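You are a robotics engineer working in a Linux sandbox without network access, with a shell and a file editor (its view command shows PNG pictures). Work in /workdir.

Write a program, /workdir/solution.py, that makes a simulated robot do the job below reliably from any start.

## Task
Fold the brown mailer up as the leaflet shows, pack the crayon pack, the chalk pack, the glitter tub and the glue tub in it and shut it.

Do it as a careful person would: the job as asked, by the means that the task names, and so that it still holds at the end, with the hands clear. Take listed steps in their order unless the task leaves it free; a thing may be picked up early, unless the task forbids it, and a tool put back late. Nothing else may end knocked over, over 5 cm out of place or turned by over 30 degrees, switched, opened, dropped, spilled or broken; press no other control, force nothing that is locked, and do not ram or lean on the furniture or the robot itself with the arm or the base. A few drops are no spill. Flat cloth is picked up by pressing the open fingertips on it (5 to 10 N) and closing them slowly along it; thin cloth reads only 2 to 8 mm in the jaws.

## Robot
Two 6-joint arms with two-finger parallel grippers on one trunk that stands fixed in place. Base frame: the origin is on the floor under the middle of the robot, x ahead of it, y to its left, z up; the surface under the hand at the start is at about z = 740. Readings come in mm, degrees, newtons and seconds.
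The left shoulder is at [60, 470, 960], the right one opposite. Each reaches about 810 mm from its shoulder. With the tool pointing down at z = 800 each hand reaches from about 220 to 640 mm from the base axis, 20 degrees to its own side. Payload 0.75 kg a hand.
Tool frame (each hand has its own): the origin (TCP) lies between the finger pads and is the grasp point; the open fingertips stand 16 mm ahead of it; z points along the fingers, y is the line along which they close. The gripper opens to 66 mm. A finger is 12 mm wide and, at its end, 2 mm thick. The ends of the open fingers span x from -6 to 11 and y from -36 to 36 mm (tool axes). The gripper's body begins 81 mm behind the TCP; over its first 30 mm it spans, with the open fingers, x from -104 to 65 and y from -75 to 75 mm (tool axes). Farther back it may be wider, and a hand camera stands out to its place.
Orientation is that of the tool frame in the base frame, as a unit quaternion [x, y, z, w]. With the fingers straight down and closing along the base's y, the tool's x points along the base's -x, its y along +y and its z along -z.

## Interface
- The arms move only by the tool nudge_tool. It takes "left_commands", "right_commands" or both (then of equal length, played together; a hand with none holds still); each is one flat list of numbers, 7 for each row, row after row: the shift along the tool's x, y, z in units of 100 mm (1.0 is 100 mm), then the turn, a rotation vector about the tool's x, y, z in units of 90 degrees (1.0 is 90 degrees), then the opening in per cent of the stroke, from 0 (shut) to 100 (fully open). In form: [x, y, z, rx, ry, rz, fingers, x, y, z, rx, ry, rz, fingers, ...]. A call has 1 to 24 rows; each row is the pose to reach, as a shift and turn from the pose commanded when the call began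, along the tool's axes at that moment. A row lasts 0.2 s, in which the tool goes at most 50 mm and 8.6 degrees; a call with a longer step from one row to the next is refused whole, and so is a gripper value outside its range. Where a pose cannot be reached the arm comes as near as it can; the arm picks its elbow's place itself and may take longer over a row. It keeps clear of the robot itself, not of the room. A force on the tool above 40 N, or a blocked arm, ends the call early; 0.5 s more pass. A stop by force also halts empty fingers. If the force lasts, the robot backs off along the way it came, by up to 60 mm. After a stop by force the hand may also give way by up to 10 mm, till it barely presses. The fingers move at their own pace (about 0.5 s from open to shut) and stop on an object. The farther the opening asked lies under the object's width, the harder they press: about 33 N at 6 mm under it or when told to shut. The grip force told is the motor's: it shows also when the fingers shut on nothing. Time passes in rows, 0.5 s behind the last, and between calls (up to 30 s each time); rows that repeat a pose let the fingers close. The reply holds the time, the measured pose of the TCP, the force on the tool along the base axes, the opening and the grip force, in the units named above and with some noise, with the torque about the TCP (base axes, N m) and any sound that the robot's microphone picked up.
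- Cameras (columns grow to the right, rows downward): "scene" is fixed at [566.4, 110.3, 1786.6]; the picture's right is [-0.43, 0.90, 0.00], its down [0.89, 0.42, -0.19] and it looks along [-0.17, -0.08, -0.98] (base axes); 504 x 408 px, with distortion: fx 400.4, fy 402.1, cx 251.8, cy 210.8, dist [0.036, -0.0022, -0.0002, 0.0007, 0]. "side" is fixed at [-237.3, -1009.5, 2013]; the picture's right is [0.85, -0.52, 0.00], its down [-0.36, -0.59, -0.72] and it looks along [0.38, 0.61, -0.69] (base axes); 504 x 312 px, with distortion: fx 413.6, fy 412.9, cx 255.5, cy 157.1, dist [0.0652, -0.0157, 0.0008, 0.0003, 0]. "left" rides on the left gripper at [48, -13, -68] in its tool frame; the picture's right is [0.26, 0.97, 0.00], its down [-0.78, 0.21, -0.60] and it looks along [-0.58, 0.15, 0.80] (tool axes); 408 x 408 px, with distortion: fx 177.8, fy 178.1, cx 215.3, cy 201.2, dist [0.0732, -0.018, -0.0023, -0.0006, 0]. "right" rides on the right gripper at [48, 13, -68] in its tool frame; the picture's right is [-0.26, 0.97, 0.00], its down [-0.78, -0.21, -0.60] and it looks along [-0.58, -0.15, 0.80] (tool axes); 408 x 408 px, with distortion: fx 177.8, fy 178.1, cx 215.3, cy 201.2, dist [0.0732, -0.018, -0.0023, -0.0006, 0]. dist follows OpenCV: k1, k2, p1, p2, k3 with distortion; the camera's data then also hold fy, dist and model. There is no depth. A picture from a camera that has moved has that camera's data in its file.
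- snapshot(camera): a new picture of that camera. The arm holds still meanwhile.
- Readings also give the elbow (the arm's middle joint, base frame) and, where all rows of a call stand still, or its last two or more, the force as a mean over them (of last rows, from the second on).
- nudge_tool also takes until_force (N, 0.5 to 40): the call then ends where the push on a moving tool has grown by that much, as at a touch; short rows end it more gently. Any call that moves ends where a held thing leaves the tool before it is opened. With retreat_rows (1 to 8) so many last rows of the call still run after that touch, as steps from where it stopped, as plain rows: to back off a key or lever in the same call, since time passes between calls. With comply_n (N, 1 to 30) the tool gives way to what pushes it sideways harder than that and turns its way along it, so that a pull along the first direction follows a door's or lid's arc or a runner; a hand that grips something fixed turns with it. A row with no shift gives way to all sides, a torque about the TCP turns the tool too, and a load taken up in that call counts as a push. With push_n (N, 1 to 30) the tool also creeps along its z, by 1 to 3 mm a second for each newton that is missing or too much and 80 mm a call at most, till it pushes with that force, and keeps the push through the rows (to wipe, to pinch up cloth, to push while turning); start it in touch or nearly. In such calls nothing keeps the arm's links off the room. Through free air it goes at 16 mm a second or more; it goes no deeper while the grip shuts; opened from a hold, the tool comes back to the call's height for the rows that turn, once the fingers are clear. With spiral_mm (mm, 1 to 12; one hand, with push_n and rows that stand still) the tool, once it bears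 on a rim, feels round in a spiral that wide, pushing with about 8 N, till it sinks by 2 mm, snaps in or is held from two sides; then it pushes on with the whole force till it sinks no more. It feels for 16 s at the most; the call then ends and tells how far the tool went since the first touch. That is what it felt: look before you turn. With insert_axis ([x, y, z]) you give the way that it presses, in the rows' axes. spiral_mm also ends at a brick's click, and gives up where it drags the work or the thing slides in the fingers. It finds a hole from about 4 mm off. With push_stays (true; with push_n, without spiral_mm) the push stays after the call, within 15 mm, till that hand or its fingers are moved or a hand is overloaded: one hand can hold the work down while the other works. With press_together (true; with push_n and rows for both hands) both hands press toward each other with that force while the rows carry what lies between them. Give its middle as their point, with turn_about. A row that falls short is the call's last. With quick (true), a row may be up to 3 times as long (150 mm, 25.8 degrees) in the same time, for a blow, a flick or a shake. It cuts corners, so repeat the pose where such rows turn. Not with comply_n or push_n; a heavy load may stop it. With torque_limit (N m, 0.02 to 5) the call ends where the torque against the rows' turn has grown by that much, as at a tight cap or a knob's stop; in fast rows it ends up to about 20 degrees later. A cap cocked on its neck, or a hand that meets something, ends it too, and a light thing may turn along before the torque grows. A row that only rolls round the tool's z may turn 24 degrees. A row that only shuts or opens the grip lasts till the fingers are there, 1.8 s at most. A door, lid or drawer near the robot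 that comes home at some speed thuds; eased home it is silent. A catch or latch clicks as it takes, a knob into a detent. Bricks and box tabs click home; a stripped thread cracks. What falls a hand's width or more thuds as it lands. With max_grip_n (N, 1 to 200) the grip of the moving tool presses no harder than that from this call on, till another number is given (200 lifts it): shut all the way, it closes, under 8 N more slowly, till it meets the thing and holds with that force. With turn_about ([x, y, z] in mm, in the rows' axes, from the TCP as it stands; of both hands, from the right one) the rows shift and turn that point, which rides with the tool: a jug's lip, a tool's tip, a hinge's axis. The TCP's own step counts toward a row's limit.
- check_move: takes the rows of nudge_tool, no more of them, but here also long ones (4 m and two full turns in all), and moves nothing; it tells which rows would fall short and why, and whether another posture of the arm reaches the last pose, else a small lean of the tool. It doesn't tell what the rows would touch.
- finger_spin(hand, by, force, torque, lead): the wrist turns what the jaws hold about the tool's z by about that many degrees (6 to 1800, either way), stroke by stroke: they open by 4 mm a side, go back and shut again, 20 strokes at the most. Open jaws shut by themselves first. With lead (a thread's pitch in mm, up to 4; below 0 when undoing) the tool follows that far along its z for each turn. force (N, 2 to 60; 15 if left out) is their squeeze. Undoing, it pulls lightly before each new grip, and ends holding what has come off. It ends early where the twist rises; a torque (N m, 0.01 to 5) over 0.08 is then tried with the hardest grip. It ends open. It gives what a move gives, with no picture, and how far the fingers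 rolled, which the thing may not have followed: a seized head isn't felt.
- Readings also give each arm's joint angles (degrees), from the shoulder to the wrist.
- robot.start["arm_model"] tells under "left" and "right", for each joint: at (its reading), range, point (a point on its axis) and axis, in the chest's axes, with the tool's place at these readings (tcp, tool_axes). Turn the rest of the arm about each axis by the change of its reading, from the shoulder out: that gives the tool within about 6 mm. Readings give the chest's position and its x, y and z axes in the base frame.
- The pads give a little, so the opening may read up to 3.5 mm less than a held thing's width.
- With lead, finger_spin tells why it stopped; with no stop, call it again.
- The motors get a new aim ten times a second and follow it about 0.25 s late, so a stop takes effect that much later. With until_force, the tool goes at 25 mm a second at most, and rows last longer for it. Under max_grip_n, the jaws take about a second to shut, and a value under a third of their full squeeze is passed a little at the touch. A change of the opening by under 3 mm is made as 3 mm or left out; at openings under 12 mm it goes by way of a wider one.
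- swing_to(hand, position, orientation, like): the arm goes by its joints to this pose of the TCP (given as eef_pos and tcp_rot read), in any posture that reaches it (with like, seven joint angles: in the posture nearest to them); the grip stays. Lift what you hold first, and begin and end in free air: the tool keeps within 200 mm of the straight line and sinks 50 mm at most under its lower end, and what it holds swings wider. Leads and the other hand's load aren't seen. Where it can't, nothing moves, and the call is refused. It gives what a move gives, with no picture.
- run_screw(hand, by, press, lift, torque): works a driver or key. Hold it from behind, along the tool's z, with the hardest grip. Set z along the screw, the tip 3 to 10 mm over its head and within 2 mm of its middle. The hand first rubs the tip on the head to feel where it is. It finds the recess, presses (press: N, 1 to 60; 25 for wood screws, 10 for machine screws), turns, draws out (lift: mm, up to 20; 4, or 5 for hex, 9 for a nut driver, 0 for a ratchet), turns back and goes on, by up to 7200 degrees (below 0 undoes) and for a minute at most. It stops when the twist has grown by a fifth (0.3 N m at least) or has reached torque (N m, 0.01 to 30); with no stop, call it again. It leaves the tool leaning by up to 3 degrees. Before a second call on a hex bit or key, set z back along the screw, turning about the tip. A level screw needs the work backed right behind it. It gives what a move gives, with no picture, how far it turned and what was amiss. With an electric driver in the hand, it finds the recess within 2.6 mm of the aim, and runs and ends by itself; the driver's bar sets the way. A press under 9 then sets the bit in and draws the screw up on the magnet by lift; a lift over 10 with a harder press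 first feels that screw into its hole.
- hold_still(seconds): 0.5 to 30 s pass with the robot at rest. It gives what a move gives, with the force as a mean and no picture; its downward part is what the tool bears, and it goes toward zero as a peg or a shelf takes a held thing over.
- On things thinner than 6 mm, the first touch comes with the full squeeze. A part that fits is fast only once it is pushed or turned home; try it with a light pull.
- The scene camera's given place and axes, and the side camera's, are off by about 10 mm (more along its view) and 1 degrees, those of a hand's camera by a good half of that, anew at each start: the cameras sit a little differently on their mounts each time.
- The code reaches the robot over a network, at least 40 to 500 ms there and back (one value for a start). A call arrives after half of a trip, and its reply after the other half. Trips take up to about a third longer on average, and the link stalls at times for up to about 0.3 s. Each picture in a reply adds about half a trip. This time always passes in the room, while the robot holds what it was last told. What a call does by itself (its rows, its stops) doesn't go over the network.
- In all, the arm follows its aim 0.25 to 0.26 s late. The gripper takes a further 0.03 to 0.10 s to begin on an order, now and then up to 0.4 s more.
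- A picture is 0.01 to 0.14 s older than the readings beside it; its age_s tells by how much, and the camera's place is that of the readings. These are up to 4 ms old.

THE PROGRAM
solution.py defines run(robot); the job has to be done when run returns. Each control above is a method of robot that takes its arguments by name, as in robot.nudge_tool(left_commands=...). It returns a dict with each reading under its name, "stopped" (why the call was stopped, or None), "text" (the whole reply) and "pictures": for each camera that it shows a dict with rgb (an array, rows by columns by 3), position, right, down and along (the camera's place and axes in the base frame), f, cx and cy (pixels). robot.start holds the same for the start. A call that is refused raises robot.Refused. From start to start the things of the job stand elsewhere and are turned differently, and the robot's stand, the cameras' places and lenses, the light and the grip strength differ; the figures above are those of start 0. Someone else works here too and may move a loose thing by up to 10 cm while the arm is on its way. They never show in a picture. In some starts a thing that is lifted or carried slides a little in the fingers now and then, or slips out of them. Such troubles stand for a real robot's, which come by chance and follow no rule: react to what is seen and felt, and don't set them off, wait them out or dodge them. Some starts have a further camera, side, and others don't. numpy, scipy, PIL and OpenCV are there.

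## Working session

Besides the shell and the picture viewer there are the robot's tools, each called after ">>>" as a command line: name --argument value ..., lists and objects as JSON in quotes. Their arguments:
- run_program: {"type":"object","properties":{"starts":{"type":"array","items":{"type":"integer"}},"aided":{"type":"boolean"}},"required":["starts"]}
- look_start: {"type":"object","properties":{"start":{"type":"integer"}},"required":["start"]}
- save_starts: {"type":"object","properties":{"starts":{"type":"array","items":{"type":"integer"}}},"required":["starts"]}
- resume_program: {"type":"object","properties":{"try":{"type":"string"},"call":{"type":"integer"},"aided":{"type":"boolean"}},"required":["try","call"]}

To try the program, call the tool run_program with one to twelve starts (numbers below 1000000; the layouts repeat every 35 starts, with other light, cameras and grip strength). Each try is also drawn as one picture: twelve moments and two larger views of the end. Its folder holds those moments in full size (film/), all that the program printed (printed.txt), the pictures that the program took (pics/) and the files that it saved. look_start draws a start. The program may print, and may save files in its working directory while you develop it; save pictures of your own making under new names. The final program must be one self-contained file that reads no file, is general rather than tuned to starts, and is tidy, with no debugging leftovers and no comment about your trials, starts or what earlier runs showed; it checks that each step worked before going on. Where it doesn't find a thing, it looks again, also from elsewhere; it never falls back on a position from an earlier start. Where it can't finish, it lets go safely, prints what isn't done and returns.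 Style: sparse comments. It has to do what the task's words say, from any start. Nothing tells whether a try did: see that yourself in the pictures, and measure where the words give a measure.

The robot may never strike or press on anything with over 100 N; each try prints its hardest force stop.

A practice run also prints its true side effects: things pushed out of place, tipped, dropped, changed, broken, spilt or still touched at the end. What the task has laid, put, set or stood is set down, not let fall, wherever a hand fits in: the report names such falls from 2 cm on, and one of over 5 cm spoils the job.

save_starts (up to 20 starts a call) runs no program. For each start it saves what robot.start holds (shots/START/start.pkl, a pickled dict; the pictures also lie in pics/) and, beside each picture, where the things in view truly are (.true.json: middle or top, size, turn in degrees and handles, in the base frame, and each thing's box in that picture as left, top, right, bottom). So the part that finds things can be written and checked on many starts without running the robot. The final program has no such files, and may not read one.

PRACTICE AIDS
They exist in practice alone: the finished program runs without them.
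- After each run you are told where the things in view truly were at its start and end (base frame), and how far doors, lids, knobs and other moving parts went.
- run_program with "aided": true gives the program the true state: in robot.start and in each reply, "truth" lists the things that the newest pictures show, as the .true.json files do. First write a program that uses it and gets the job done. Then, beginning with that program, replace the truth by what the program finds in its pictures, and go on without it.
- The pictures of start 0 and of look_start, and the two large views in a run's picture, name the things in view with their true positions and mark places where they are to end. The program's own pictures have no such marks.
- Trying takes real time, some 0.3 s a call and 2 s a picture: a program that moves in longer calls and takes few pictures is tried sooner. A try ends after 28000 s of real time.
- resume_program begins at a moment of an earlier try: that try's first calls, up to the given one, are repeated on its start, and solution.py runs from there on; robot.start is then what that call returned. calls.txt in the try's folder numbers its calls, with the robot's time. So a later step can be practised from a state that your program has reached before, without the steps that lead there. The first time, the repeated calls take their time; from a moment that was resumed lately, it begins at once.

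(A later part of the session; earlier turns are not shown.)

>>> run_program --starts '[27,3,8,20,5,12]' --aided true

```text
start 27: the program ran to its end; ended at 1373 s after 634 calls; force stops 0; side effects: none; picture: runs/091_start27/film.png
truly, at the start (base frame, mm): brown mailer middle [369.0, 146.0, 741.0], turned -89.0 degrees; crayon pack middle [561.0, -310.0, 753.0], turned -171.0 degrees; brown mailer inside top [373.0, 146.0, 743.0], turned -89.0 degrees; chalk pack middle [481.0, -317.0, 753.0], turned -176.0 degrees; glitter tub middle [551.0, -210.0, 756.0], turned -174.0 degrees; glue tub middle [472.0, -218.0, 756.0], turned -174.0 degrees; brown mailer right outer wall middle [371.0, 11.0, 741.0], turned to 0.0 degrees (shut 90.0, open 0.0); brown mailer right wall top middle [372.0, -23.0, 741.0], turned to 0.0 degrees (shut 90.0, open 0.0); brown mailer right front ear middle [280.0, 17.0, 741.0], turned to -0.0 degrees (shut 90.0, open 0.0); brown mailer right inner wall middle [373.0, -58.0, 741.0], turned to 0.0 degrees (shut 90.0, open 0.0); brown mailer right back ear middle [463.0, 21.0, 741.0], turned to 0.0 degrees (shut 90.0, open 0.0); brown mailer front wall middle [276.0, 145.0, 741.0], turned to 0.0 degrees (shut 90.0, open 0.0); brown mailer back wall middle [462.0, 148.0, 741.0], turned to -0.0 degrees (shut 90.0, open 0.0); brown mailer right lid wing middle [556.0, 34.0, 741.0], turned to 0.0 degrees (shut 90.0, open 0.0); brown mailer lid middle [553.0, 150.0, 741.0], turned to -0.0 degrees (shut 90.0, open 0.0); brown mailer left outer wall middle [366.0, 281.0, 741.0], turned to 0.0 degrees (shut 90.0, open 0.0)
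truly, at the end (base frame, mm): brown mailer middle [397.0, 205.0, 741.0], turned -86.0 degrees; crayon pack middle [395.0, 256.0, 752.0], turned -89.0 degrees; brown mailer inside top [401.0, 205.0, 743.0], turned -86.0 degrees; chalk pack middle [399.0, 205.0, 752.0], turned 93.0 degrees; glitter tub middle [427.0, 156.0, 755.0], turned 9.0 degrees; glue tub middle [383.0, 155.0, 755.0], turned -172.0 degrees; brown mailer lid middle [397.0, 205.0, 802.0], turned to 91.4 degrees (shut 90.0, open 0.0); brown mailer front wall middle [335.0, 201.0, 773.0], turned to 89.3 degrees (shut 90.0, open 0.0); brown mailer tuck flap middle [338.0, 201.0, 772.0], turned to 88.2 degrees (shut 90.0, open 0.0); brown mailer left wall top middle [390.0, 305.0, 805.0], turned to 88.9 degrees (shut 90.0, open 0.0); brown mailer right wall top middle [403.0, 105.0, 804.0], turned to 91.2 degrees (shut 90.0, open 0.0); brown mailer left lid wing middle [392.0, 295.0, 779.0], turned to 93.6 degrees (shut 90.0, open 0.0); brown mailer left front ear middle [356.0, 302.0, 772.0], turned to 89.5 degrees (shut 90.0, open 0.0); brown mailer left inner wall middle [391.0, 301.0, 774.0], turned to 90.5 degrees (shut 90.0, open 0.0); brown mailer right lid wing middle [403.0, 114.0, 779.0], turned to 94.0 degrees (shut 90.0, open 0.0); brown mailer back wall middle [458.0, 208.0, 773.0], turned to 90.8 degrees (shut 90.0, open 0.0)
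truly, parts that move: brown mailer right outer wall turns from 90 (shut) to 0 (open) degrees: 0 at the start, -0.1 to 90.4 on the way, 89.6 at the end; brown mailer right wall top turns from 90 (shut) to 0 (open) degrees: 0 at the start, -0.1 to 92.1 on the way, 91.2 at the end; brown mailer right front ear turns from 90 (shut) to 0 (open) degrees: -0 at the start, -5.4 to 90.5 on the way, 89.5 at the end; brown mailer right inner wall turns from 90 (shut) to 0 (open) degrees: 0 at the start, 0 to 107.2 on the way, 88.1 at the end; brown mailer right back ear turns from 90 (shut) to 0 (open) degrees: 0 at the start, -1.2 to 96.1 on the way, 89.5 at the end; brown mailer front wall turns from 90 (shut) to 0 (open) degrees: 0 at the start, 0 to 139.5 on the way, 89.3 at the end; brown mailer back wall turns from 90 (shut) to 0 (open) degrees: -0 at the start, -0.1 to 137.6 on the way, 90.8 at the end; brown mailer right lid wing turns from 90 (shut) to 0 (open) degrees: 0 at the start, 0 to 172 on the way, 94 at the end
gave up: shutting the lid

start 3: the program ran to its end; ended at 634 s after 334 calls; force stops 0; side effects: none; picture: runs/091_start3/film.png
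truly, at the start (base frame, mm): brown mailer middle [391.0, 211.0, 741.0], turned -72.0 degrees; crayon pack middle [451.0, -253.0, 753.0], turned 128.0 degrees; brown mailer inside top [395.0, 212.0, 743.0], turned -72.0 degrees; chalk pack middle [405.0, -187.0, 753.0], turned 123.0 degrees; glitter tub middle [532.0, -195.0, 756.0], turned 125.0 degrees; glue tub middle [486.0, -130.0, 756.0], turned 125.0 degrees; goods tray middle [462.0, -196.0, 746.0], turned 125.0 degrees; brown mailer front wall middle [303.0, 182.0, 741.0], turned to 0.0 degrees (shut 90.0, open 0.0); brown mailer right front ear middle [344.0, 61.0, 741.0], turned to -0.0 degrees (shut 90.0, open 0.0); brown mailer right outer wall middle [434.0, 83.0, 741.0], turned to 0.0 degrees (shut 90.0, open 0.0); brown mailer left front ear middle [264.0, 303.0, 741.0], turned to -0.0 degrees (shut 90.0, open 0.0); brown mailer right wall top middle [445.0, 50.0, 741.0], turned to 0.0 degrees (shut 90.0, open 0.0); brown mailer back wall middle [479.0, 241.0, 741.0], turned to -0.0 degrees (shut 90.0, open 0.0); brown mailer left outer wall middle [348.0, 339.0, 741.0], turned to 0.0 degrees (shut 90.0, open 0.0); brown mailer right inner wall middle [455.0, 17.0, 741.0], turned to 0.0 degrees (shut 90.0, open 0.0); brown mailer right back ear middle [518.0, 119.0, 741.0], turned to 0.0 degrees (shut 90.0, open 0.0)
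truly, at the end (base frame, mm): brown mailer middle [393.0, 213.0, 742.0], turned 83.0 degrees; crayon pack middle [451.0, -253.0, 753.0], turned 128.0 degrees; brown mailer inside top [389.0, 214.0, 743.0], turned 83.0 degrees; chalk pack middle [405.0, -187.0, 753.0], turned 123.0 degrees; glitter tub middle [532.0, -195.0, 756.0], turned 125.0 degrees; glue tub middle [486.0, -130.0, 756.0], turned 125.0 degrees; brown mailer front wall middle [462.0, 205.0, 772.0], turned to 76.0 degrees (shut 90.0, open 0.0); brown mailer right front ear middle [451.0, 318.0, 777.0], turned to 67.3 degrees (shut 90.0, open 0.0); brown mailer lid middle [311.0, 223.0, 863.0], turned to 6.1 degrees (shut 90.0, open 0.0); brown mailer back wall middle [325.0, 222.0, 772.0], turned to 77.3 degrees (shut 90.0, open 0.0); brown mailer right inner wall middle [411.0, 360.0, 797.0], turned to 53.8 degrees (shut 90.0, open 0.0); brown mailer right back ear middle [363.0, 329.0, 776.0], turned to 66.2 degrees (shut 90.0, open 0.0); brown mailer right outer wall middle [409.0, 345.0, 753.0], turned to 21.0 degrees (shut 90.0, open 0.0); brown mailer left front ear middle [446.0, 78.0, 771.0], turned to -1.0 degrees (shut 90.0, open 0.0); brown mailer right lid wing middle [326.0, 338.0, 863.0], turned to 0.4 degrees (shut 90.0, open 0.0); brown mailer right wall top middle [413.0, 375.0, 767.0], turned to 47.8 degrees (shut 90.0, open 0.0)
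truly, parts that move: brown mailer front wall turns from 90 (shut) to 0 (open) degrees: 0 at the start, 0 to 139.8 on the way, 76 at the end; brown mailer right front ear turns from 90 (shut) to 0 (open) degrees: -0 at the start, -5.7 to 92.4 on the way, 67.3 at the end; brown mailer right outer wall turns from 90 (shut) to 0 (open) degrees: 0 at the start, -0.1 to 90.4 on the way, 21 at the end; brown mailer left front ear turns from 90 (shut) to 0 (open) degrees: -0 at the start, -5.7 to -0 on the way, -1 at the end; brown mailer right wall top turns from 90 (shut) to 0 (open) degrees: 0 at the start, -0.1 to 83.6 on the way, 47.8 at the end; brown mailer back wall turns from 90 (shut) to 0 (open) degrees: -0 at the start, -0.2 to 137.5 on the way, 77.3 at the end; brown mailer left outer wall turns from 90 (shut) to 0 (open) degrees: 0 at the start, -0.2 to 2 on the way, -0 at the end; brown mailer right inner wall turns from 90 (shut) to 0 (open) degrees: 0 at the start, -0.1 to 104.6 on the way, 53.8 at the end
gave up: the right wing

start 8: the program ran to its end; ended at 771 s after 390 calls; force stops 2, the hardest at 40 N; side effects: kit box left back ear is still touched; kit box left side is still touched; picture: runs/091_start8/film.png
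truly, at the start (base frame, mm): brown mailer middle [274.0, 266.0, 741.0], turned -103.0 degrees; crayon pack middle [361.0, -271.0, 753.0], turned 80.0 degrees; brown mailer inside top [278.0, 265.0, 743.0], turned -103.0 degrees; chalk pack middle [380.0, -193.0, 753.0], turned 75.0 degrees; glitter tub middle [458.0, -294.0, 756.0], turned 77.0 degrees; glue tub middle [477.0, -216.0, 756.0], turned 77.0 degrees; brown mailer right back ear middle [334.0, 121.0, 741.0], turned to 0.0 degrees (shut 90.0, open 0.0); brown mailer right lid wing middle [428.0, 111.0, 741.0], turned to 0.0 degrees (shut 90.0, open 0.0); brown mailer right wall top middle [235.0, 101.0, 741.0], turned to 0.0 degrees (shut 90.0, open 0.0); brown mailer right outer wall middle [243.0, 135.0, 741.0], turned to 0.0 degrees (shut 90.0, open 0.0); brown mailer right inner wall middle [227.0, 67.0, 741.0], turned to 0.0 degrees (shut 90.0, open 0.0); brown mailer back wall middle [365.0, 245.0, 741.0], turned to -0.0 degrees (shut 90.0, open 0.0); brown mailer lid middle [454.0, 224.0, 741.0], turned to -0.0 degrees (shut 90.0, open 0.0); brown mailer right front ear middle [156.0, 163.0, 741.0], turned to -0.0 degrees (shut 90.0, open 0.0); goods tray middle [411.0, -242.0, 746.0], turned 77.0 degrees; brown mailer tuck flap middle [539.0, 204.0, 741.0], turned to -0.0 degrees (shut 90.0, open 0.0)
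truly, at the end (base frame, mm): brown mailer middle [385.0, 205.0, 741.0], turned 83.0 degrees; crayon pack middle [361.0, -271.0, 753.0], turned 80.0 degrees; brown mailer inside top [381.0, 206.0, 743.0], turned 83.0 degrees; chalk pack middle [380.0, -193.0, 753.0], turned 75.0 degrees; glitter tub middle [458.0, -294.0, 756.0], turned 77.0 degrees; glue tub middle [477.0, -216.0, 756.0], turned 77.0 degrees; brown mailer left back ear middle [309.0, 87.0, 772.0], turned to 7.3 degrees (shut 90.0, open 0.0); brown mailer left outer wall middle [369.0, 71.0, 741.0], turned to -0.0 degrees (shut 90.0, open 0.0); brown mailer left wall top middle [365.0, 37.0, 742.0], turned to 0.6 degrees (shut 90.0, open 0.0); brown mailer left inner wall middle [361.0, 4.0, 750.0], turned to 15.7 degrees (shut 90.0, open 0.0); brown mailer right inner wall middle [403.0, 350.0, 798.0], turned to 55.5 degrees (shut 90.0, open 0.0); brown mailer right lid wing middle [329.0, 329.0, 865.0], turned to 0.6 degrees (shut 90.0, open 0.0); brown mailer right front ear middle [443.0, 310.0, 777.0], turned to 66.8 degrees (shut 90.0, open 0.0); brown mailer right back ear middle [359.0, 320.0, 775.0], turned to 67.9 degrees (shut 90.0, open 0.0); brown mailer left front ear middle [439.0, 71.0, 771.0], turned to -0.9 degrees (shut 90.0, open 0.0); brown mailer right wall top middle [405.0, 367.0, 770.0], turned to 46.5 degrees (shut 90.0, open 0.0)
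truly, parts that move: brown mailer right back ear turns from 90 (shut) to 0 (open) degrees: 0 at the start, -1.3 to 90 on the way, 67.9 at the end; brown mailer right lid wing turns from 90 (shut) to 0 (open) degrees: 0 at the start, 0 to 0.7 on the way, 0.6 at the end; brown mailer right wall top turns from 90 (shut) to 0 (open) degrees: 0 at the start, -0.1 to 76.6 on the way, 46.5 at the end; brown mailer right outer wall turns from 90 (shut) to 0 (open) degrees: 0 at the start, -0.1 to 90.4 on the way, 5 at the end; brown mailer right inner wall turns from 90 (shut) to 0 (open) degrees: 0 at the start, 0 to 105.6 on the way, 55.5 at the end; brown mailer back wall turns from 90 (shut) to 0 (open) degrees: -0 at the start, -0.1 to 137.6 on the way, 73 at the end; brown mailer lid turns from 90 (shut) to 0 (open) degrees: -0 at the start, -0 to 19.8 on the way, 5.7 at the end; brown mailer right front ear turns from 90 (shut) to 0 (open) degrees: -0 at the start, -5.8 to 103.3 on the way, 66.8 at the end
gave up: locking the right wall

start 20: the program ran to its end; ended at 768 s after 395 calls; force stops 0; side effects: kit box right front ear is still touched; kit box front is still touched; kit box right inner is still touched; picture: runs/091_start20/film.png
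truly, at the start (base frame, mm): brown mailer middle [344.0, 191.0, 741.0], turned -101.0 degrees; crayon pack middle [523.0, -283.0, 753.0], turned 175.0 degrees; brown mailer inside top [348.0, 191.0, 743.0], turned -101.0 degrees; chalk pack middle [444.0, -272.0, 753.0], turned 170.0 degrees; glitter tub middle [536.0, -184.0, 756.0], turned 172.0 degrees; glue tub middle [457.0, -173.0, 756.0], turned 172.0 degrees; goods tray middle [489.0, -236.0, 746.0], turned 172.0 degrees; brown mailer right outer wall middle [319.0, 59.0, 741.0], turned to 0.0 degrees (shut 90.0, open 0.0); brown mailer right wall top middle [312.0, 25.0, 741.0], turned to 0.0 degrees (shut 90.0, open 0.0); brown mailer right back ear middle [410.0, 49.0, 741.0], turned to 0.0 degrees (shut 90.0, open 0.0); brown mailer right inner wall middle [306.0, -9.0, 741.0], turned to 0.0 degrees (shut 90.0, open 0.0); brown mailer right front ear middle [230.0, 84.0, 741.0], turned to -0.0 degrees (shut 90.0, open 0.0); brown mailer back wall middle [436.0, 174.0, 741.0], turned to -0.0 degrees (shut 90.0, open 0.0); brown mailer front wall middle [253.0, 209.0, 741.0], turned to 0.0 degrees (shut 90.0, open 0.0); brown mailer right lid wing middle [505.0, 43.0, 741.0], turned to 0.0 degrees (shut 90.0, open 0.0); brown mailer lid middle [526.0, 156.0, 741.0], turned to -0.0 degrees (shut 90.0, open 0.0)
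truly, at the end (base frame, mm): brown mailer middle [384.0, 203.0, 742.0], turned -87.0 degrees; crayon pack middle [523.0, -283.0, 753.0], turned 175.0 degrees; brown mailer inside top [388.0, 203.0, 743.0], turned -87.0 degrees; chalk pack middle [444.0, -272.0, 753.0], turned 170.0 degrees; glitter tub middle [536.0, -184.0, 756.0], turned 172.0 degrees; glue tub middle [457.0, -173.0, 756.0], turned 172.0 degrees; brown mailer right front ear middle [345.0, 90.0, 777.0], turned to 66.1 degrees (shut 90.0, open 0.0); brown mailer front wall middle [314.0, 199.0, 772.0], turned to 74.6 degrees (shut 90.0, open 0.0); brown mailer right inner wall middle [392.0, 50.0, 782.0], turned to 64.0 degrees (shut 90.0, open 0.0); brown mailer right outer wall middle [391.0, 69.0, 746.0], turned to 7.6 degrees (shut 90.0, open 0.0); brown mailer right back ear middle [447.0, 95.0, 780.0], turned to 64.3 degrees (shut 90.0, open 0.0); brown mailer right wall top middle [393.0, 36.0, 753.0], turned to 48.8 degrees (shut 90.0, open 0.0); brown mailer back wall middle [462.0, 208.0, 768.0], turned to 57.0 degrees (shut 90.0, open 0.0); brown mailer right lid wing middle [491.0, 119.0, 859.0], turned to 93.4 degrees (shut 90.0, open 0.0); brown mailer lid middle [506.0, 210.0, 848.0], turned to 6.3 degrees (shut 90.0, open 0.0); brown mailer left front ear middle [306.0, 326.0, 770.0], turned to -1.0 degrees (shut 90.0, open 0.0)
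truly, parts that move: brown mailer right outer wall turns from 90 (shut) to 0 (open) degrees: 0 at the start, -0.1 to 90.4 on the way, 7.6 at the end; brown mailer right wall top turns from 90 (shut) to 0 (open) degrees: 0 at the start, -0.1 to 81 on the way, 48.8 at the end; brown mailer right back ear turns from 90 (shut) to 0 (open) degrees: 0 at the start, -1.2 to 93.5 on the way, 64.3 at the end; brown mailer right inner wall turns from 90 (shut) to 0 (open) degrees: 0 at the start, -0.1 to 109 on the way, 64 at the end; brown mailer right front ear turns from 90 (shut) to 0 (open) degrees: -0 at the start, -5.6 to 91.1 on the way, 66.1 at the end; brown mailer back wall turns from 90 (shut) to 0 (open) degrees: -0 at the start, -0.2 to 137.6 on the way, 57 at the end; brown mailer front wall turns from 90 (shut) to 0 (open) degrees: 0 at the start, 0 to 139.6 on the way, 74.6 at the end; brown mailer right lid wing turns from 90 (shut) to 0 (open) degrees: 0 at the start, -1.4 to 172 on the way, 93.4 at the end
gave up: the left front ear

start 5: the program ran to its end; ended at 625 s after 328 calls; force stops 0; side effects: none; picture: runs/091_start5/film.png
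truly, at the start (base frame, mm): brown mailer middle [356.0, 182.0, 741.0], turned -81.0 degrees; crayon pack middle [529.0, -164.0, 753.0], turned -90.0 degrees; brown mailer inside top [360.0, 182.0, 743.0], turned -81.0 degrees; chalk pack middle [525.0, -244.0, 753.0], turned -95.0 degrees; glitter tub middle [429.0, -159.0, 756.0], turned -93.0 degrees; glue tub middle [425.0, -239.0, 756.0], turned -93.0 degrees; brown mailer right outer wall middle [377.0, 48.0, 741.0], turned to 0.0 degrees (shut 90.0, open 0.0); brown mailer right front ear middle [285.0, 41.0, 741.0], turned to -0.0 degrees (shut 90.0, open 0.0); brown mailer right wall top middle [383.0, 14.0, 741.0], turned to 0.0 degrees (shut 90.0, open 0.0); brown mailer front wall middle [264.0, 167.0, 741.0], turned to 0.0 degrees (shut 90.0, open 0.0); brown mailer right back ear middle [466.0, 70.0, 741.0], turned to 0.0 degrees (shut 90.0, open 0.0); brown mailer right inner wall middle [388.0, -20.0, 741.0], turned to 0.0 degrees (shut 90.0, open 0.0); brown mailer back wall middle [448.0, 196.0, 741.0], turned to -0.0 degrees (shut 90.0, open 0.0); brown mailer left outer wall middle [335.0, 315.0, 741.0], turned to 0.0 degrees (shut 90.0, open 0.0); brown mailer left front ear middle [245.0, 293.0, 741.0], turned to -0.0 degrees (shut 90.0, open 0.0); brown mailer right lid wing middle [557.0, 97.0, 741.0], turned to 0.0 degrees (shut 90.0, open 0.0)
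truly, at the end (base frame, mm): brown mailer middle [396.0, 211.0, 742.0], turned 85.0 degrees; crayon pack middle [529.0, -164.0, 753.0], turned -90.0 degrees; brown mailer inside top [392.0, 211.0, 743.0], turned 85.0 degrees; chalk pack middle [525.0, -244.0, 753.0], turned -95.0 degrees; glitter tub middle [429.0, -159.0, 756.0], turned -93.0 degrees; glue tub middle [425.0, -239.0, 756.0], turned -93.0 degrees; brown mailer front wall middle [463.0, 205.0, 772.0], turned to 78.1 degrees (shut 90.0, open 0.0); brown mailer right front ear middle [448.0, 318.0, 776.0], turned to 65.9 degrees (shut 90.0, open 0.0); brown mailer lid middle [315.0, 218.0, 863.0], turned to 6.7 degrees (shut 90.0, open 0.0); brown mailer back wall middle [328.0, 216.0, 772.0], turned to 77.5 degrees (shut 90.0, open 0.0); brown mailer right inner wall middle [408.0, 358.0, 798.0], turned to 51.8 degrees (shut 90.0, open 0.0); brown mailer right back ear middle [362.0, 326.0, 776.0], turned to 64.3 degrees (shut 90.0, open 0.0); brown mailer right outer wall middle [407.0, 343.0, 754.0], turned to 22.5 degrees (shut 90.0, open 0.0); brown mailer left front ear middle [453.0, 78.0, 771.0], turned to -1.0 degrees (shut 90.0, open 0.0); brown mailer right lid wing middle [326.0, 332.0, 864.0], turned to 2.3 degrees (shut 90.0, open 0.0); brown mailer right wall top middle [410.0, 373.0, 769.0], turned to 47.1 degrees (shut 90.0, open 0.0)
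truly, parts that move: brown mailer right outer wall turns from 90 (shut) to 0 (open) degrees: 0 at the start, -0.1 to 90.4 on the way, 22.5 at the end; brown mailer right front ear turns from 90 (shut) to 0 (open) degrees: -0 at the start, -5.8 to 103.4 on the way, 65.9 at the end; brown mailer right wall top turns from 90 (shut) to 0 (open) degrees: 0 at the start, -0.1 to 83.6 on the way, 47.1 at the end; brown mailer front wall turns from 90 (shut) to 0 (open) degrees: 0 at the start, 0 to 139.8 on the way, 78.1 at the end; brown mailer right back ear turns from 90 (shut) to 0 (open) degrees: 0 at the start, -1.2 to 93.9 on the way, 64.3 at the end; brown mailer right inner wall turns from 90 (shut) to 0 (open) degrees: 0 at the start, 0 to 103.2 on the way, 51.8 at the end; brown mailer back wall turns from 90 (shut) to 0 (open) degrees: -0 at the start, -0.3 to 137.5 on the way, 77.5 at the end; brown mailer left outer wall turns from 90 (shut) to 0 (open) degrees: 0 at the start, -0.1 to 2.1 on the way, -0 at the end
gave up: the right wing

start 12: the program ran to its end; ended at 870 s after 410 calls; force stops 0; side effects: kit box right front ear is still touched; kit box front is still touched; kit box right inner is still touched; picture: runs/091_start12/film.png
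truly, at the start (base frame, mm): brown mailer middle [314.0, 208.0, 741.0], turned -123.0 degrees; crayon pack middle [384.0, -269.0, 753.0], turned 139.0 degrees; brown mailer inside top [318.0, 206.0, 743.0], turned -123.0 degrees; chalk pack middle [327.0, -213.0, 753.0], turned 134.0 degrees; glitter tub middle [454.0, -197.0, 756.0], turned 136.0 degrees; glue tub middle [397.0, -142.0, 756.0], turned 136.0 degrees; goods tray middle [385.0, -211.0, 746.0], turned 136.0 degrees; brown mailer right outer wall middle [240.0, 95.0, 741.0], turned to 0.0 degrees (shut 90.0, open 0.0); brown mailer right back ear middle [321.0, 51.0, 741.0], turned to 0.0 degrees (shut 90.0, open 0.0); brown mailer right wall top middle [221.0, 66.0, 741.0], turned to 0.0 degrees (shut 90.0, open 0.0); brown mailer right inner wall middle [202.0, 37.0, 741.0], turned to 0.0 degrees (shut 90.0, open 0.0); brown mailer back wall middle [392.0, 157.0, 741.0], turned to -0.0 degrees (shut 90.0, open 0.0); brown mailer right front ear middle [168.0, 152.0, 741.0], turned to -0.0 degrees (shut 90.0, open 0.0); brown mailer right lid wing middle [406.0, 10.0, 741.0], turned to 0.0 degrees (shut 90.0, open 0.0); brown mailer front wall middle [237.0, 259.0, 741.0], turned to 0.0 degrees (shut 90.0, open 0.0); brown mailer lid middle [468.0, 106.0, 741.0], turned to -0.0 degrees (shut 90.0, open 0.0)
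truly, at the end (base frame, mm): brown mailer middle [394.0, 195.0, 742.0], turned -91.0 degrees; crayon pack middle [384.0, -269.0, 753.0], turned 139.0 degrees; brown mailer inside top [398.0, 195.0, 743.0], turned -91.0 degrees; chalk pack middle [327.0, -213.0, 753.0], turned 134.0 degrees; glitter tub middle [454.0, -197.0, 756.0], turned 136.0 degrees; glue tub middle [397.0, -142.0, 756.0], turned 136.0 degrees; brown mailer right front ear middle [345.0, 84.0, 778.0], turned to 63.2 degrees (shut 90.0, open 0.0); brown mailer left back ear middle [462.0, 321.0, 771.0], turned to 3.9 degrees (shut 90.0, open 0.0); brown mailer left lid wing middle [478.0, 309.0, 864.0], turned to 0.5 degrees (shut 90.0, open 0.0); brown mailer right back ear middle [435.0, 84.0, 776.0], turned to 67.3 degrees (shut 90.0, open 0.0); brown mailer front wall middle [323.0, 196.0, 771.0], turned to 72.2 degrees (shut 90.0, open 0.0); brown mailer right inner wall middle [391.0, 38.0, 776.0], turned to 67.0 degrees (shut 90.0, open 0.0); brown mailer right outer wall middle [392.0, 60.0, 742.0], turned to 1.1 degrees (shut 90.0, open 0.0); brown mailer right lid wing middle [451.0, 104.0, 866.0], turned to 93.4 degrees (shut 90.0, open 0.0); brown mailer right wall top middle [391.0, 27.0, 745.0], turned to 47.0 degrees (shut 90.0, open 0.0); brown mailer left inner wall middle [397.0, 398.0, 751.0], turned to 15.1 degrees (shut 90.0, open 0.0)
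truly, parts that move: brown mailer right outer wall turns from 90 (shut) to 0 (open) degrees: 0 at the start, -0.1 to 90.4 on the way, 1.1 at the end; brown mailer right back ear turns from 90 (shut) to 0 (open) degrees: 0 at the start, -1.2 to 95.6 on the way, 67.3 at the end; brown mailer right wall top turns from 90 (shut) to 0 (open) degrees: 0 at the start, -0.1 to 80.3 on the way, 47 at the end; brown mailer right inner wall turns from 90 (shut) to 0 (open) degrees: 0 at the start, -0.1 to 109.3 on the way, 67 at the end; brown mailer back wall turns from 90 (shut) to 0 (open) degrees: -0 at the start, -0.2 to 137.6 on the way, 87.8 at the end; brown mailer right front ear turns from 90 (shut) to 0 (open) degrees: -0 at the start, -5.6 to 100.8 on the way, 63.2 at the end; brown mailer right lid wing turns from 90 (shut) to 0 (open) degrees: 0 at the start, 0 to 172 on the way, 93.4 at the end; brown mailer front wall turns from 90 (shut) to 0 (open) degrees: 0 at the start, 0 to 139.6 on the way, 72.2 at the end
gave up: the left back ear
```

```bash
cd /workdir; sed -n '/CKPT the right outer/,$p' runs/091_start27/log.txt | cut -c1-170
```

```text
CKPT the right outer wall | call 235 t 490 real 802
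238 take_front (382 214 83) d 2 2 0.5 z0.3 fw=70 row=38+8 riw=13  | 1.00 1.00
245 prop (382 214 83) d 1 3 0.7 z1.3 fw=92 bw=62 row=1+3 rfe=70  | 0.99 1.00
254 roll_side (382 214 83) d -1 7 0.8 z-0.1 row=11 rwt=42 rfe=67+3 lbe=4-4  | 0.99 1.00
  STOP 258 stopped in row 10 (left hand): the held thing left the tool; the commanded pose is now the measured one
  STOP 260 stopped in row 24 (left hand): the held thing left the tool; the commanded pose is now the measured one
CKPT rolling the right wall | call 263 t 555 real 965
267 lock_side (383 214 83) d -7 3 0.9 z2.3 row=90 rwt=70+10 riw=107-7 rfe=90 liw=16-27  | 1.00 1.00
ORACLE {'liw': '-11/16'} 10
269 lock_side (383 214 83) d -7 3 1.0 z2.0 liw=16  | 1.00 1.00
  TXT 272 heard: click, click
276 lock_side (383 214 83) d 2 1 1.1 z2.0 rwt=80 riw=100  | 1.00 1.00
CKPT locking the right wall | call 281 t 585 real 1045
284 swivel (383 214 83) d 2 4 0.4 z2.4 bw=88 rwt=88 rbe=90  | 1.00 1.00
292 squeeze (383 214 83) d 3 8 0.6 z0.9 rlw=60  | 0.98 1.00
CKPT the right wing | call 296 t 624 real 1153
303 take_front (387 214 85) d 2 3 -0.2 z-0.4 fw=88 riw=92 rlw=94  | 1.00 1.00
311 bring (387 200 -88) d 3 2 0.1 z0.8  | 1.00 1.00
315 saddle (387 200 -88) d -0 5 -0.1 z0.4  | 0.99 1.00
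320 lean_lid (387 201 -88) d 1 2 0.1 z1.4  | 0.99 1.00
CKPT leaning the lid back | call 322 t 683 real 1246
325 squeeze (387 201 -88) d 2 1 0.3 z0.5  | 1.00 1.00
CKPT the left front ear | call 329 t 700 real 1288
332 squeeze (387 201 -88) d 3 1 -0.2 z1.7  | 0.99 1.00
CKPT the left back ear | call 336 t 716 real 1334
339 take_flap (388 201 -88) d 1 2 -0.1 z-1.9  | 1.00 1.00
CKPT the left outer wall | call 351 t 749 real 1418
354 roll_side (386 201 -87) d 3 5 -0.0 z1.0 low=37+9 lwt=38+3  | 0.97 0.99
  STOP 358 stopped in row 23 (left hand): the held thing left the tool; the commanded pose is now the measured one
CKPT rolling the left wall | call 362 t 775 real 1476
367 lock_side (387 200 -88) d 2 5 0.3 z1.2 low=90 lwt=70+10 liw=107-7 lfe=90  | 0.99 1.00
  TXT 371 heard: click, click
375 lock_side (387 201 -88) d 3 3 0.6 z-2.3 lwt=82 liw=98  | 1.00 0.95
CKPT locking the left wall | call 379 t 809 real 1549
383 swivel (387 201 -88) d 1 7 0.1 z0.5  | 1.00 1.00
CKPT the tuck flap | call 389 t 836 real 1611
393 swivel (387 201 -89) d 3 2 0.3 z-1.9 l=-24  | 0.95 1.00
  TXT 396 left hand out of reach, approached as far as the arm can: row 16 (row 16: the arm can't take that pose from this posture; short by 3.0 mm and 5.0 degrees)
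FAILED 396 the left wing : the left hand was stopped ['whole', 'fold_wing', 'swivel', 'logged_move', 'move']
405 T  (387 201 -88) d 3 2 -0.7 z-1.9 lwt=89 liw=90 lbe=90 llw=35-35 
406 run (387 201 -88) d 1 2 -0.1 z0.0 llw=35  | 1.00
411 saddle (387 201 -88) d 3 2 0.1 z2.8 l=-21 tf=67  | 0.98 1.00
417 swivel (387 201 -88) d 5 2 -0.2 z1.9  | 1.00 1.00
426 squeeze (387 201 -88) d 2 3 -0.0 z-0.0 rwt=92 riw=89 llw=58  | 0.95 1.00
CKPT the left wing | call 430 t 927 real 1775
436 seek (386 201 -88) d 2 2 -0.2 z0.0 llw=94  | 1.00
  find crayo s (563 -304 11) d 2 6 -4 2 
  find chalk s (484 -314 4) d 3 3 -4 0 
  find glitt s (554 -207 0) d 3 3 -4 0 
  find glue  s (475 -216 0) d 3 2 -4 0 
  find crayo r (565 -305 8) d 4 5 0 -1 
  find crayo l (280 -4 92) d 4 2 0 1 
FAILED 455 packing the crayon pack : the left hand cannot reach [359. 182. 829.] ['pack', 'transfer', 'logged_move', 'move', 'within_limits', 'commands']
462 T  (386 201 -88) d 2 2 -0.2 z0.0 
463 run (386 201 -88) d 2 2 -0.0 z0.0  | 1.00
466 seek (386 201 -88) d 2 2 -0.0 z0.0  | 1.00
  find crayo s (279 -2 93) d 3 3 0 1 
  find chalk s (484 -312 4) d 3 5 0 0 
  find glitt s (553 -205 0) d 2 5 0 0 
  find glue  s (474 -214 0) d 2 4 0 0 
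  find crayo l (279 -5 272) d 3 0 0 0 
479 transfer (386 201 -88) d -0 0 0.3 z1.0  | 0.67 1.00
  find crayo l (392 248 -88) d 2 2 0 -0 
488 seek (386 201 -88) d 2 2 -0.1 z0.0  | 1.00
  find crayo s (421 264 -175) d 34 20 1 -87 
  find chalk s (484 -312 4) d 3 5 0 0 
  find glitt s (553 -205 0) d 2 5 0 0 
  find glue  s (474 -214 0) d 2 4 0 0 
CKPT packing the crayon pack | call 489 t 1061 real 1900
492 seek (386 201 -88) d 2 2 -0.1 z0.0  | 1.00
  find crayo s (421 264 -178) d 34 20 0 -90 
  find chalk s (484 -312 4) d 3 5 0 0 
  find glitt s (553 -205 0) d 2 5 0 0 
  find glue  s (474 -214 0) d 2 4 0 0 
  find chalk r (486 -314 4) d 5 3 0 0 
  find chalk l (278 -4 90) d 4 2 0 0 
516 transfer (386 201 -88) d 2 1 0.1 z0.1  | 1.00 1.00
  find chalk l (393 188 -88) d 1 1 -3 -0 1
523 seek (387 203 -88) d 2 2 -0.1 z0.0  | 1.00
  find crayo s (421 268 -178) d 33 15 0 -88 
  find chalk s None [391.0, 200.0, 752.0] 
  find chalk s None [391.0, 200.0, 752.0] 
  find chalk s None [391.0, 200.0, 752.0] 
  find glitt s (553 -205 0) d 2 5 0 0 
  find glue  s (474 -214 0) d 2 4 0 0 
  find chalk l (394 202 -88) d 3 2 -1 1 
CKPT packing the chalk pack | call 527 t 1148 real 1987
530 seek (387 203 -88) d 2 2 -0.1 z0.0  | 1.00
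  find crayo s (421 268 -178) d 33 15 0 -88 
  find chalk s (393 203 -89) d 2 3 0 0 
  find glitt s (553 -205 0) d 2 5 0 0 
  find glue  s (474 -214 0) d 2 4 0 0 
  find glitt r (555 -205 270) d 4 5 0 0 
  find glitt l (284 -5 450) d 4 2 0 0 
555 transfer (387 203 -88) d 2 2 0.2 z1.0  | 1.00 1.00
  find glitt l (414 160 -88) d 1 1 -2 0 
563 seek (387 203 -88) d 2 2 0.0 z0.0  | 1.00
  find crayo s (421 268 -178) d 34 15 0 -88 
  find chalk s None [390.0, 203.0, 752.0] 
  find chalk s None [390.0, 203.0, 752.0] 
  find chalk s None [390.0, 203.0, 752.0] 
  find glitt s (418 159 -88) d 1 4 1 0 
  find glue  s (474 -214 0) d 2 4 0 0 
CKPT packing the glitter tub | call 564 t 1233 real 2071
567 seek (387 203 -88) d 2 2 0.0 z0.0  | 0.98
  find crayo s (421 268 -178) d 34 15 0 -88 
  find chalk s None [390.0, 203.0, 752.0] 
  find chalk s None [390.0, 203.0, 752.0] 
  find glitt s (418 159 -88) d 1 4 1 0 
  find glue  s (474 -214 0) d 2 4 0 0 
  find glue  r (476 -213 90) d 4 5 0 0 
  find glue  l (283 -5 270) d 3 0 0 0 
591 transfer (387 203 -88) d 2 2 0.3 z0.9  | 0.95 1.00
  find glue  l None [374.0, 158.0, 831.0] 
598 seek (387 203 -88) d 2 2 0.0 z0.0  | 0.98
  find crayo s (421 269 -175) d 34 16 0 -85 
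  find chalk s None [390.0, 204.0, 752.0] 
  find chalk s None [390.0, 204.0, 752.0] 
  find glitt s (418 159 -88) d 1 4 1 0 
  find glue  s (375 159 -88) d 2 4 1 0 
CKPT packing the glue tub | call 599 t 1310 real 2145
602 shut (387 203 -88) d 8 3 0.3 z1.8  | 1.00 0.97
612 shut (395 204 -86) d -0 -0 -0.4 z3.1 bw=91 l=91-7 tf=89  | 0.73 0.92
FAILED 612 shutting the lid : the lid sprang open ['shut', 'need']
618 T  (395 204 -86) d -0 -0 -0.4 z3.1 
619 run (395 204 -86) d 1 3 -0.6 z0.0  | 0.85
622 shut (395 204 -86) d 5 5 -0.5 z-0.0  | 0.75 0.82
632 shut (397 205 -86) d -1 2 -0.8 z1.3 l=91-8  | 0.74 0.91
FAILED 632 shutting the lid : the lid sprang open ['shut', 'need']
634 T  (397 205 -86) d -1 2 -0.8 z1.3 
```

```bash
cd /workdir && for s in 3 8 20 5 12; do echo == $s; grep -h "FAILED\|ORACLE\|STOP" <(sed '/CKPT the right outer/,$d' runs/091_start$s/log.txt) | cut -c1-150;  sed -n '/CKPT the right outer/,/CKPT locking the right/p' runs/091_start$s/log.txt | head -14 | cut -c1-150; done
```

```text
== 3
  STOP 67 stopped in row 7 (left hand): the held thing left the tool; the commanded pose is now the measured one
FAILED 81 the front wall : the fingertips did not enter the slots ['fold_front', 'bring', 'carry']
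CKPT the right outer wall | call 262 t 500 real 790
265 take_front (383 215 82) d 1 4 0.9 z2.3 fw=70 row=36+10  | 1.00 1.00
272 prop (383 215 82) d -2 2 0.7 z2.2 fw=92+3 bw=64 row=-0+4 rbe=66+4  | 0.99 1.00
281 roll_side (383 215 82) d -3 3 0.4 z0.5 row=10 rwt=39 lbe=4-4  | 0.99 0.95
CKPT rolling the right wall | call 288 t 560 real 944
291 lock_side (385 215 82) d -6 1 1.1 z0.3 row=50+40 rwt=49+55 riw=55+83 rfe=78+12  | 0.87 0.93
ORACLE {'row': '90/50', 'rwt': '104/49', 'riw': '138/55'} 9
293 lock_side (385 215 82) d -1 2 -0.1 z0.4 row=50 rwt=49 riw=55  | 1.00 0.95
304 lock_side (388 214 81) d -0 4 0.3 z-1.5 rfe=67+23 rbe=70+20  | 0.99 0.94
ORACLE {'rfe': '90/67', 'rbe': '90/70'} 4
306 lock_side (388 214 81) d -1 4 -0.0 z-3.3 rfe=67 rbe=70  | 0.99 0.94
CKPT locking the right wall | call 313 t 604 real 1059
== 8
CKPT the right outer wall | call 261 t 519 real 820
264 take_front (383 209 84) d 2 6 0.5 z0.5 row=38+4 rfe=67+3  | 1.00 1.00
271 prop (383 209 84) d 1 5 0.3 z1.7 fw=92+3 bw=64 row=0 rfe=74-4 rbe=65+5  | 0.99 1.00
280 roll_side (383 209 84) d 1 4 0.1 z-0.8 row=11 rwt=40 rfe=67+3 lbe=4-4  | 0.99 1.00
  STOP 285 stopped in row 11 (left hand): the force on the tool passed its limit at 40 N (the readings are from after the
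FAILED 286 rolling the right wall : the left hand was stopped ['whole', 'roll_side', 'logged_move', 'move']
295 T  (385 212 91) d -1 1 -6.9 z-0.8 l=6+6 row=48-38 riw=18-5 rbe=75-5 
296 run (385 212 91) d 1 5 0.3 z-0.0 l=6 row=48  | 1.00
299 take_front (385 212 91) d 2 4 0.2 z-0.1 fw=69 bw=77  | 1.00 0.99
306 prop (383 211 91) d 0 4 1.3 z3.6 fw=92 bw=73 row=40+3 rfe=88-18 rbe=68 liw=16  | 1.00 0.99
ORACLE {'rfe': '70/88'} 6
308 prop (383 211 91) d 0 6 1.0 z2.3 rfe=88  | 0.99 0.99
318 roll_side (383 211 91) d 0 7 0.8 z1.1 riw=18-15 rfe=74+14 liw=16-26 lbe=10-10  | 0.99 0.99
ORACLE {'riw': '3/18', 'liw': '-10/16'} 8
== 20
CKPT the right outer wall | call 243 t 473 real 766
246 take_front (379 217 83) d 7 4 0.5 z1.2 row=38 rfe=68  | 1.00 1.00
253 prop (379 217 83) d 6 3 0.1 z1.4 fw=92 bw=64 row=-0+3 rbe=64+6  | 0.99 1.00
261 roll_side (379 217 83) d 6 4 0.3 z1.2 row=11 rwt=38+3 lbe=3-3  | 0.99 0.97
  STOP 266 stopped in row 21 (left hand): the held thing left the tool; the commanded pose is now the measured one
  STOP 268 stopped in row 3 (left hand): the held thing left the tool; the commanded pose is now the measured one
CKPT rolling the right wall | call 271 t 536 real 923
275 lock_side (382 216 82) d 7 38 -0.4 z-0.8 row=50+40 rwt=48+32 riw=61+39 rfe=78+12  | 0.99 0.93
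ORACLE {'row': '90/50', 'rwt': '80/48', 'riw': '100/61'} 39
277 lock_side (382 216 82) d 7 3 0.2 z1.0 row=50+3 rwt=48 riw=61  | 1.00 0.96
290 lock_side (385 215 81) d 7 5 0.1 z-0.3 riw=61-13 rfe=68+22 rbe=74+16  | 1.00 0.96
ORACLE {'rfe': '90/69', 'rbe': '90/74'} 9
292 lock_side (385 215 81) d 7 3 0.3 z-1.0 rfe=68 rbe=74  | 1.00 0.96
CKPT locking the right wall | call 299 t 582 real 1041
== 5
ORACLE {} 269
CKPT the right outer wall | call 256 t 492 real 833
259 take_front (386 212 83) d 0 5 0.8 z2.3 row=37+9 rfe=66+4  | 1.00 1.00
266 prop (386 211 83) d -2 3 0.4 z1.6 fw=92 bw=65 row=-0+3 rbe=64+6  | 1.00 1.00
275 roll_side (386 211 83) d -3 6 0.2 z0.8 row=10 rwt=38+3 lbe=5-5  | 0.98 0.96
CKPT rolling the right wall | call 282 t 550 real 982
285 lock_side (386 211 83) d -4 39 -1.0 z0.7 row=49+41 rwt=48+32 riw=53+47 rfe=78+12  | 0.99 0.93
ORACLE {'row': '90/49', 'rwt': '80/48', 'riw': '100/53'} 41
287 lock_side (386 211 83) d -2 5 -0.1 z1.8 row=49+4 rwt=48 riw=53  | 1.00 0.95
298 lock_side (389 210 82) d -3 7 0.1 z-0.2 rfe=66+24 rbe=76+14  | 0.98 0.95
ORACLE {'rfe': '90/66', 'rbe': '90/76'} 8
300 lock_side (389 210 82) d -2 5 0.5 z-3.9 rfe=66 rbe=76  | 0.98 0.95
CKPT locking the right wall | call 306 t 591 real 1087
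== 12
CKPT the right outer wall | call 257 t 542 real 875
260 take_front (386 212 83) d -0 5 1.4 z0.5 fw=70 row=37+9 riw=13  | 1.00 0.99
267 prop (387 212 83) d -2 6 0.7 z2.5 fw=92 bw=61 row=-0+3 rbe=68  | 0.99 1.00
276 roll_side (387 212 83) d -2 7 0.5 z0.3 row=11 rwt=39 lbe=4-4  | 1.00 0.95
  STOP 281 stopped in row 21 (left hand): the held thing left the tool; the commanded pose is now the measured one
CKPT rolling the right wall | call 285 t 608 real 1040
289 lock_side (388 211 83) d -5 19 -0.1 z0.4 row=50+40 rwt=47+33 riw=64+36 rfe=78+12  | 1.00 0.89
ORACLE {'row': '90/50', 'rwt': '80/47', 'riw': '100/64'} 19
291 lock_side (388 211 83) d -2 8 0.0 z0.6 row=50+3 rwt=47 riw=64  | 1.00 0.94
304 lock_side (389 210 82) d -1 9 0.8 z-3.9 riw=58+6 rfe=65+25 rbe=68+22  | 0.99 0.93
ORACLE {'rfe': '90/65', 'rbe': '90/68'} 10
306 lock_side (389 210 82) d -1 6 0.8 z-4.6 rfe=65 rbe=68  | 0.99 0.93
CKPT locking the right wall | call 310 t 656 real 1162
```

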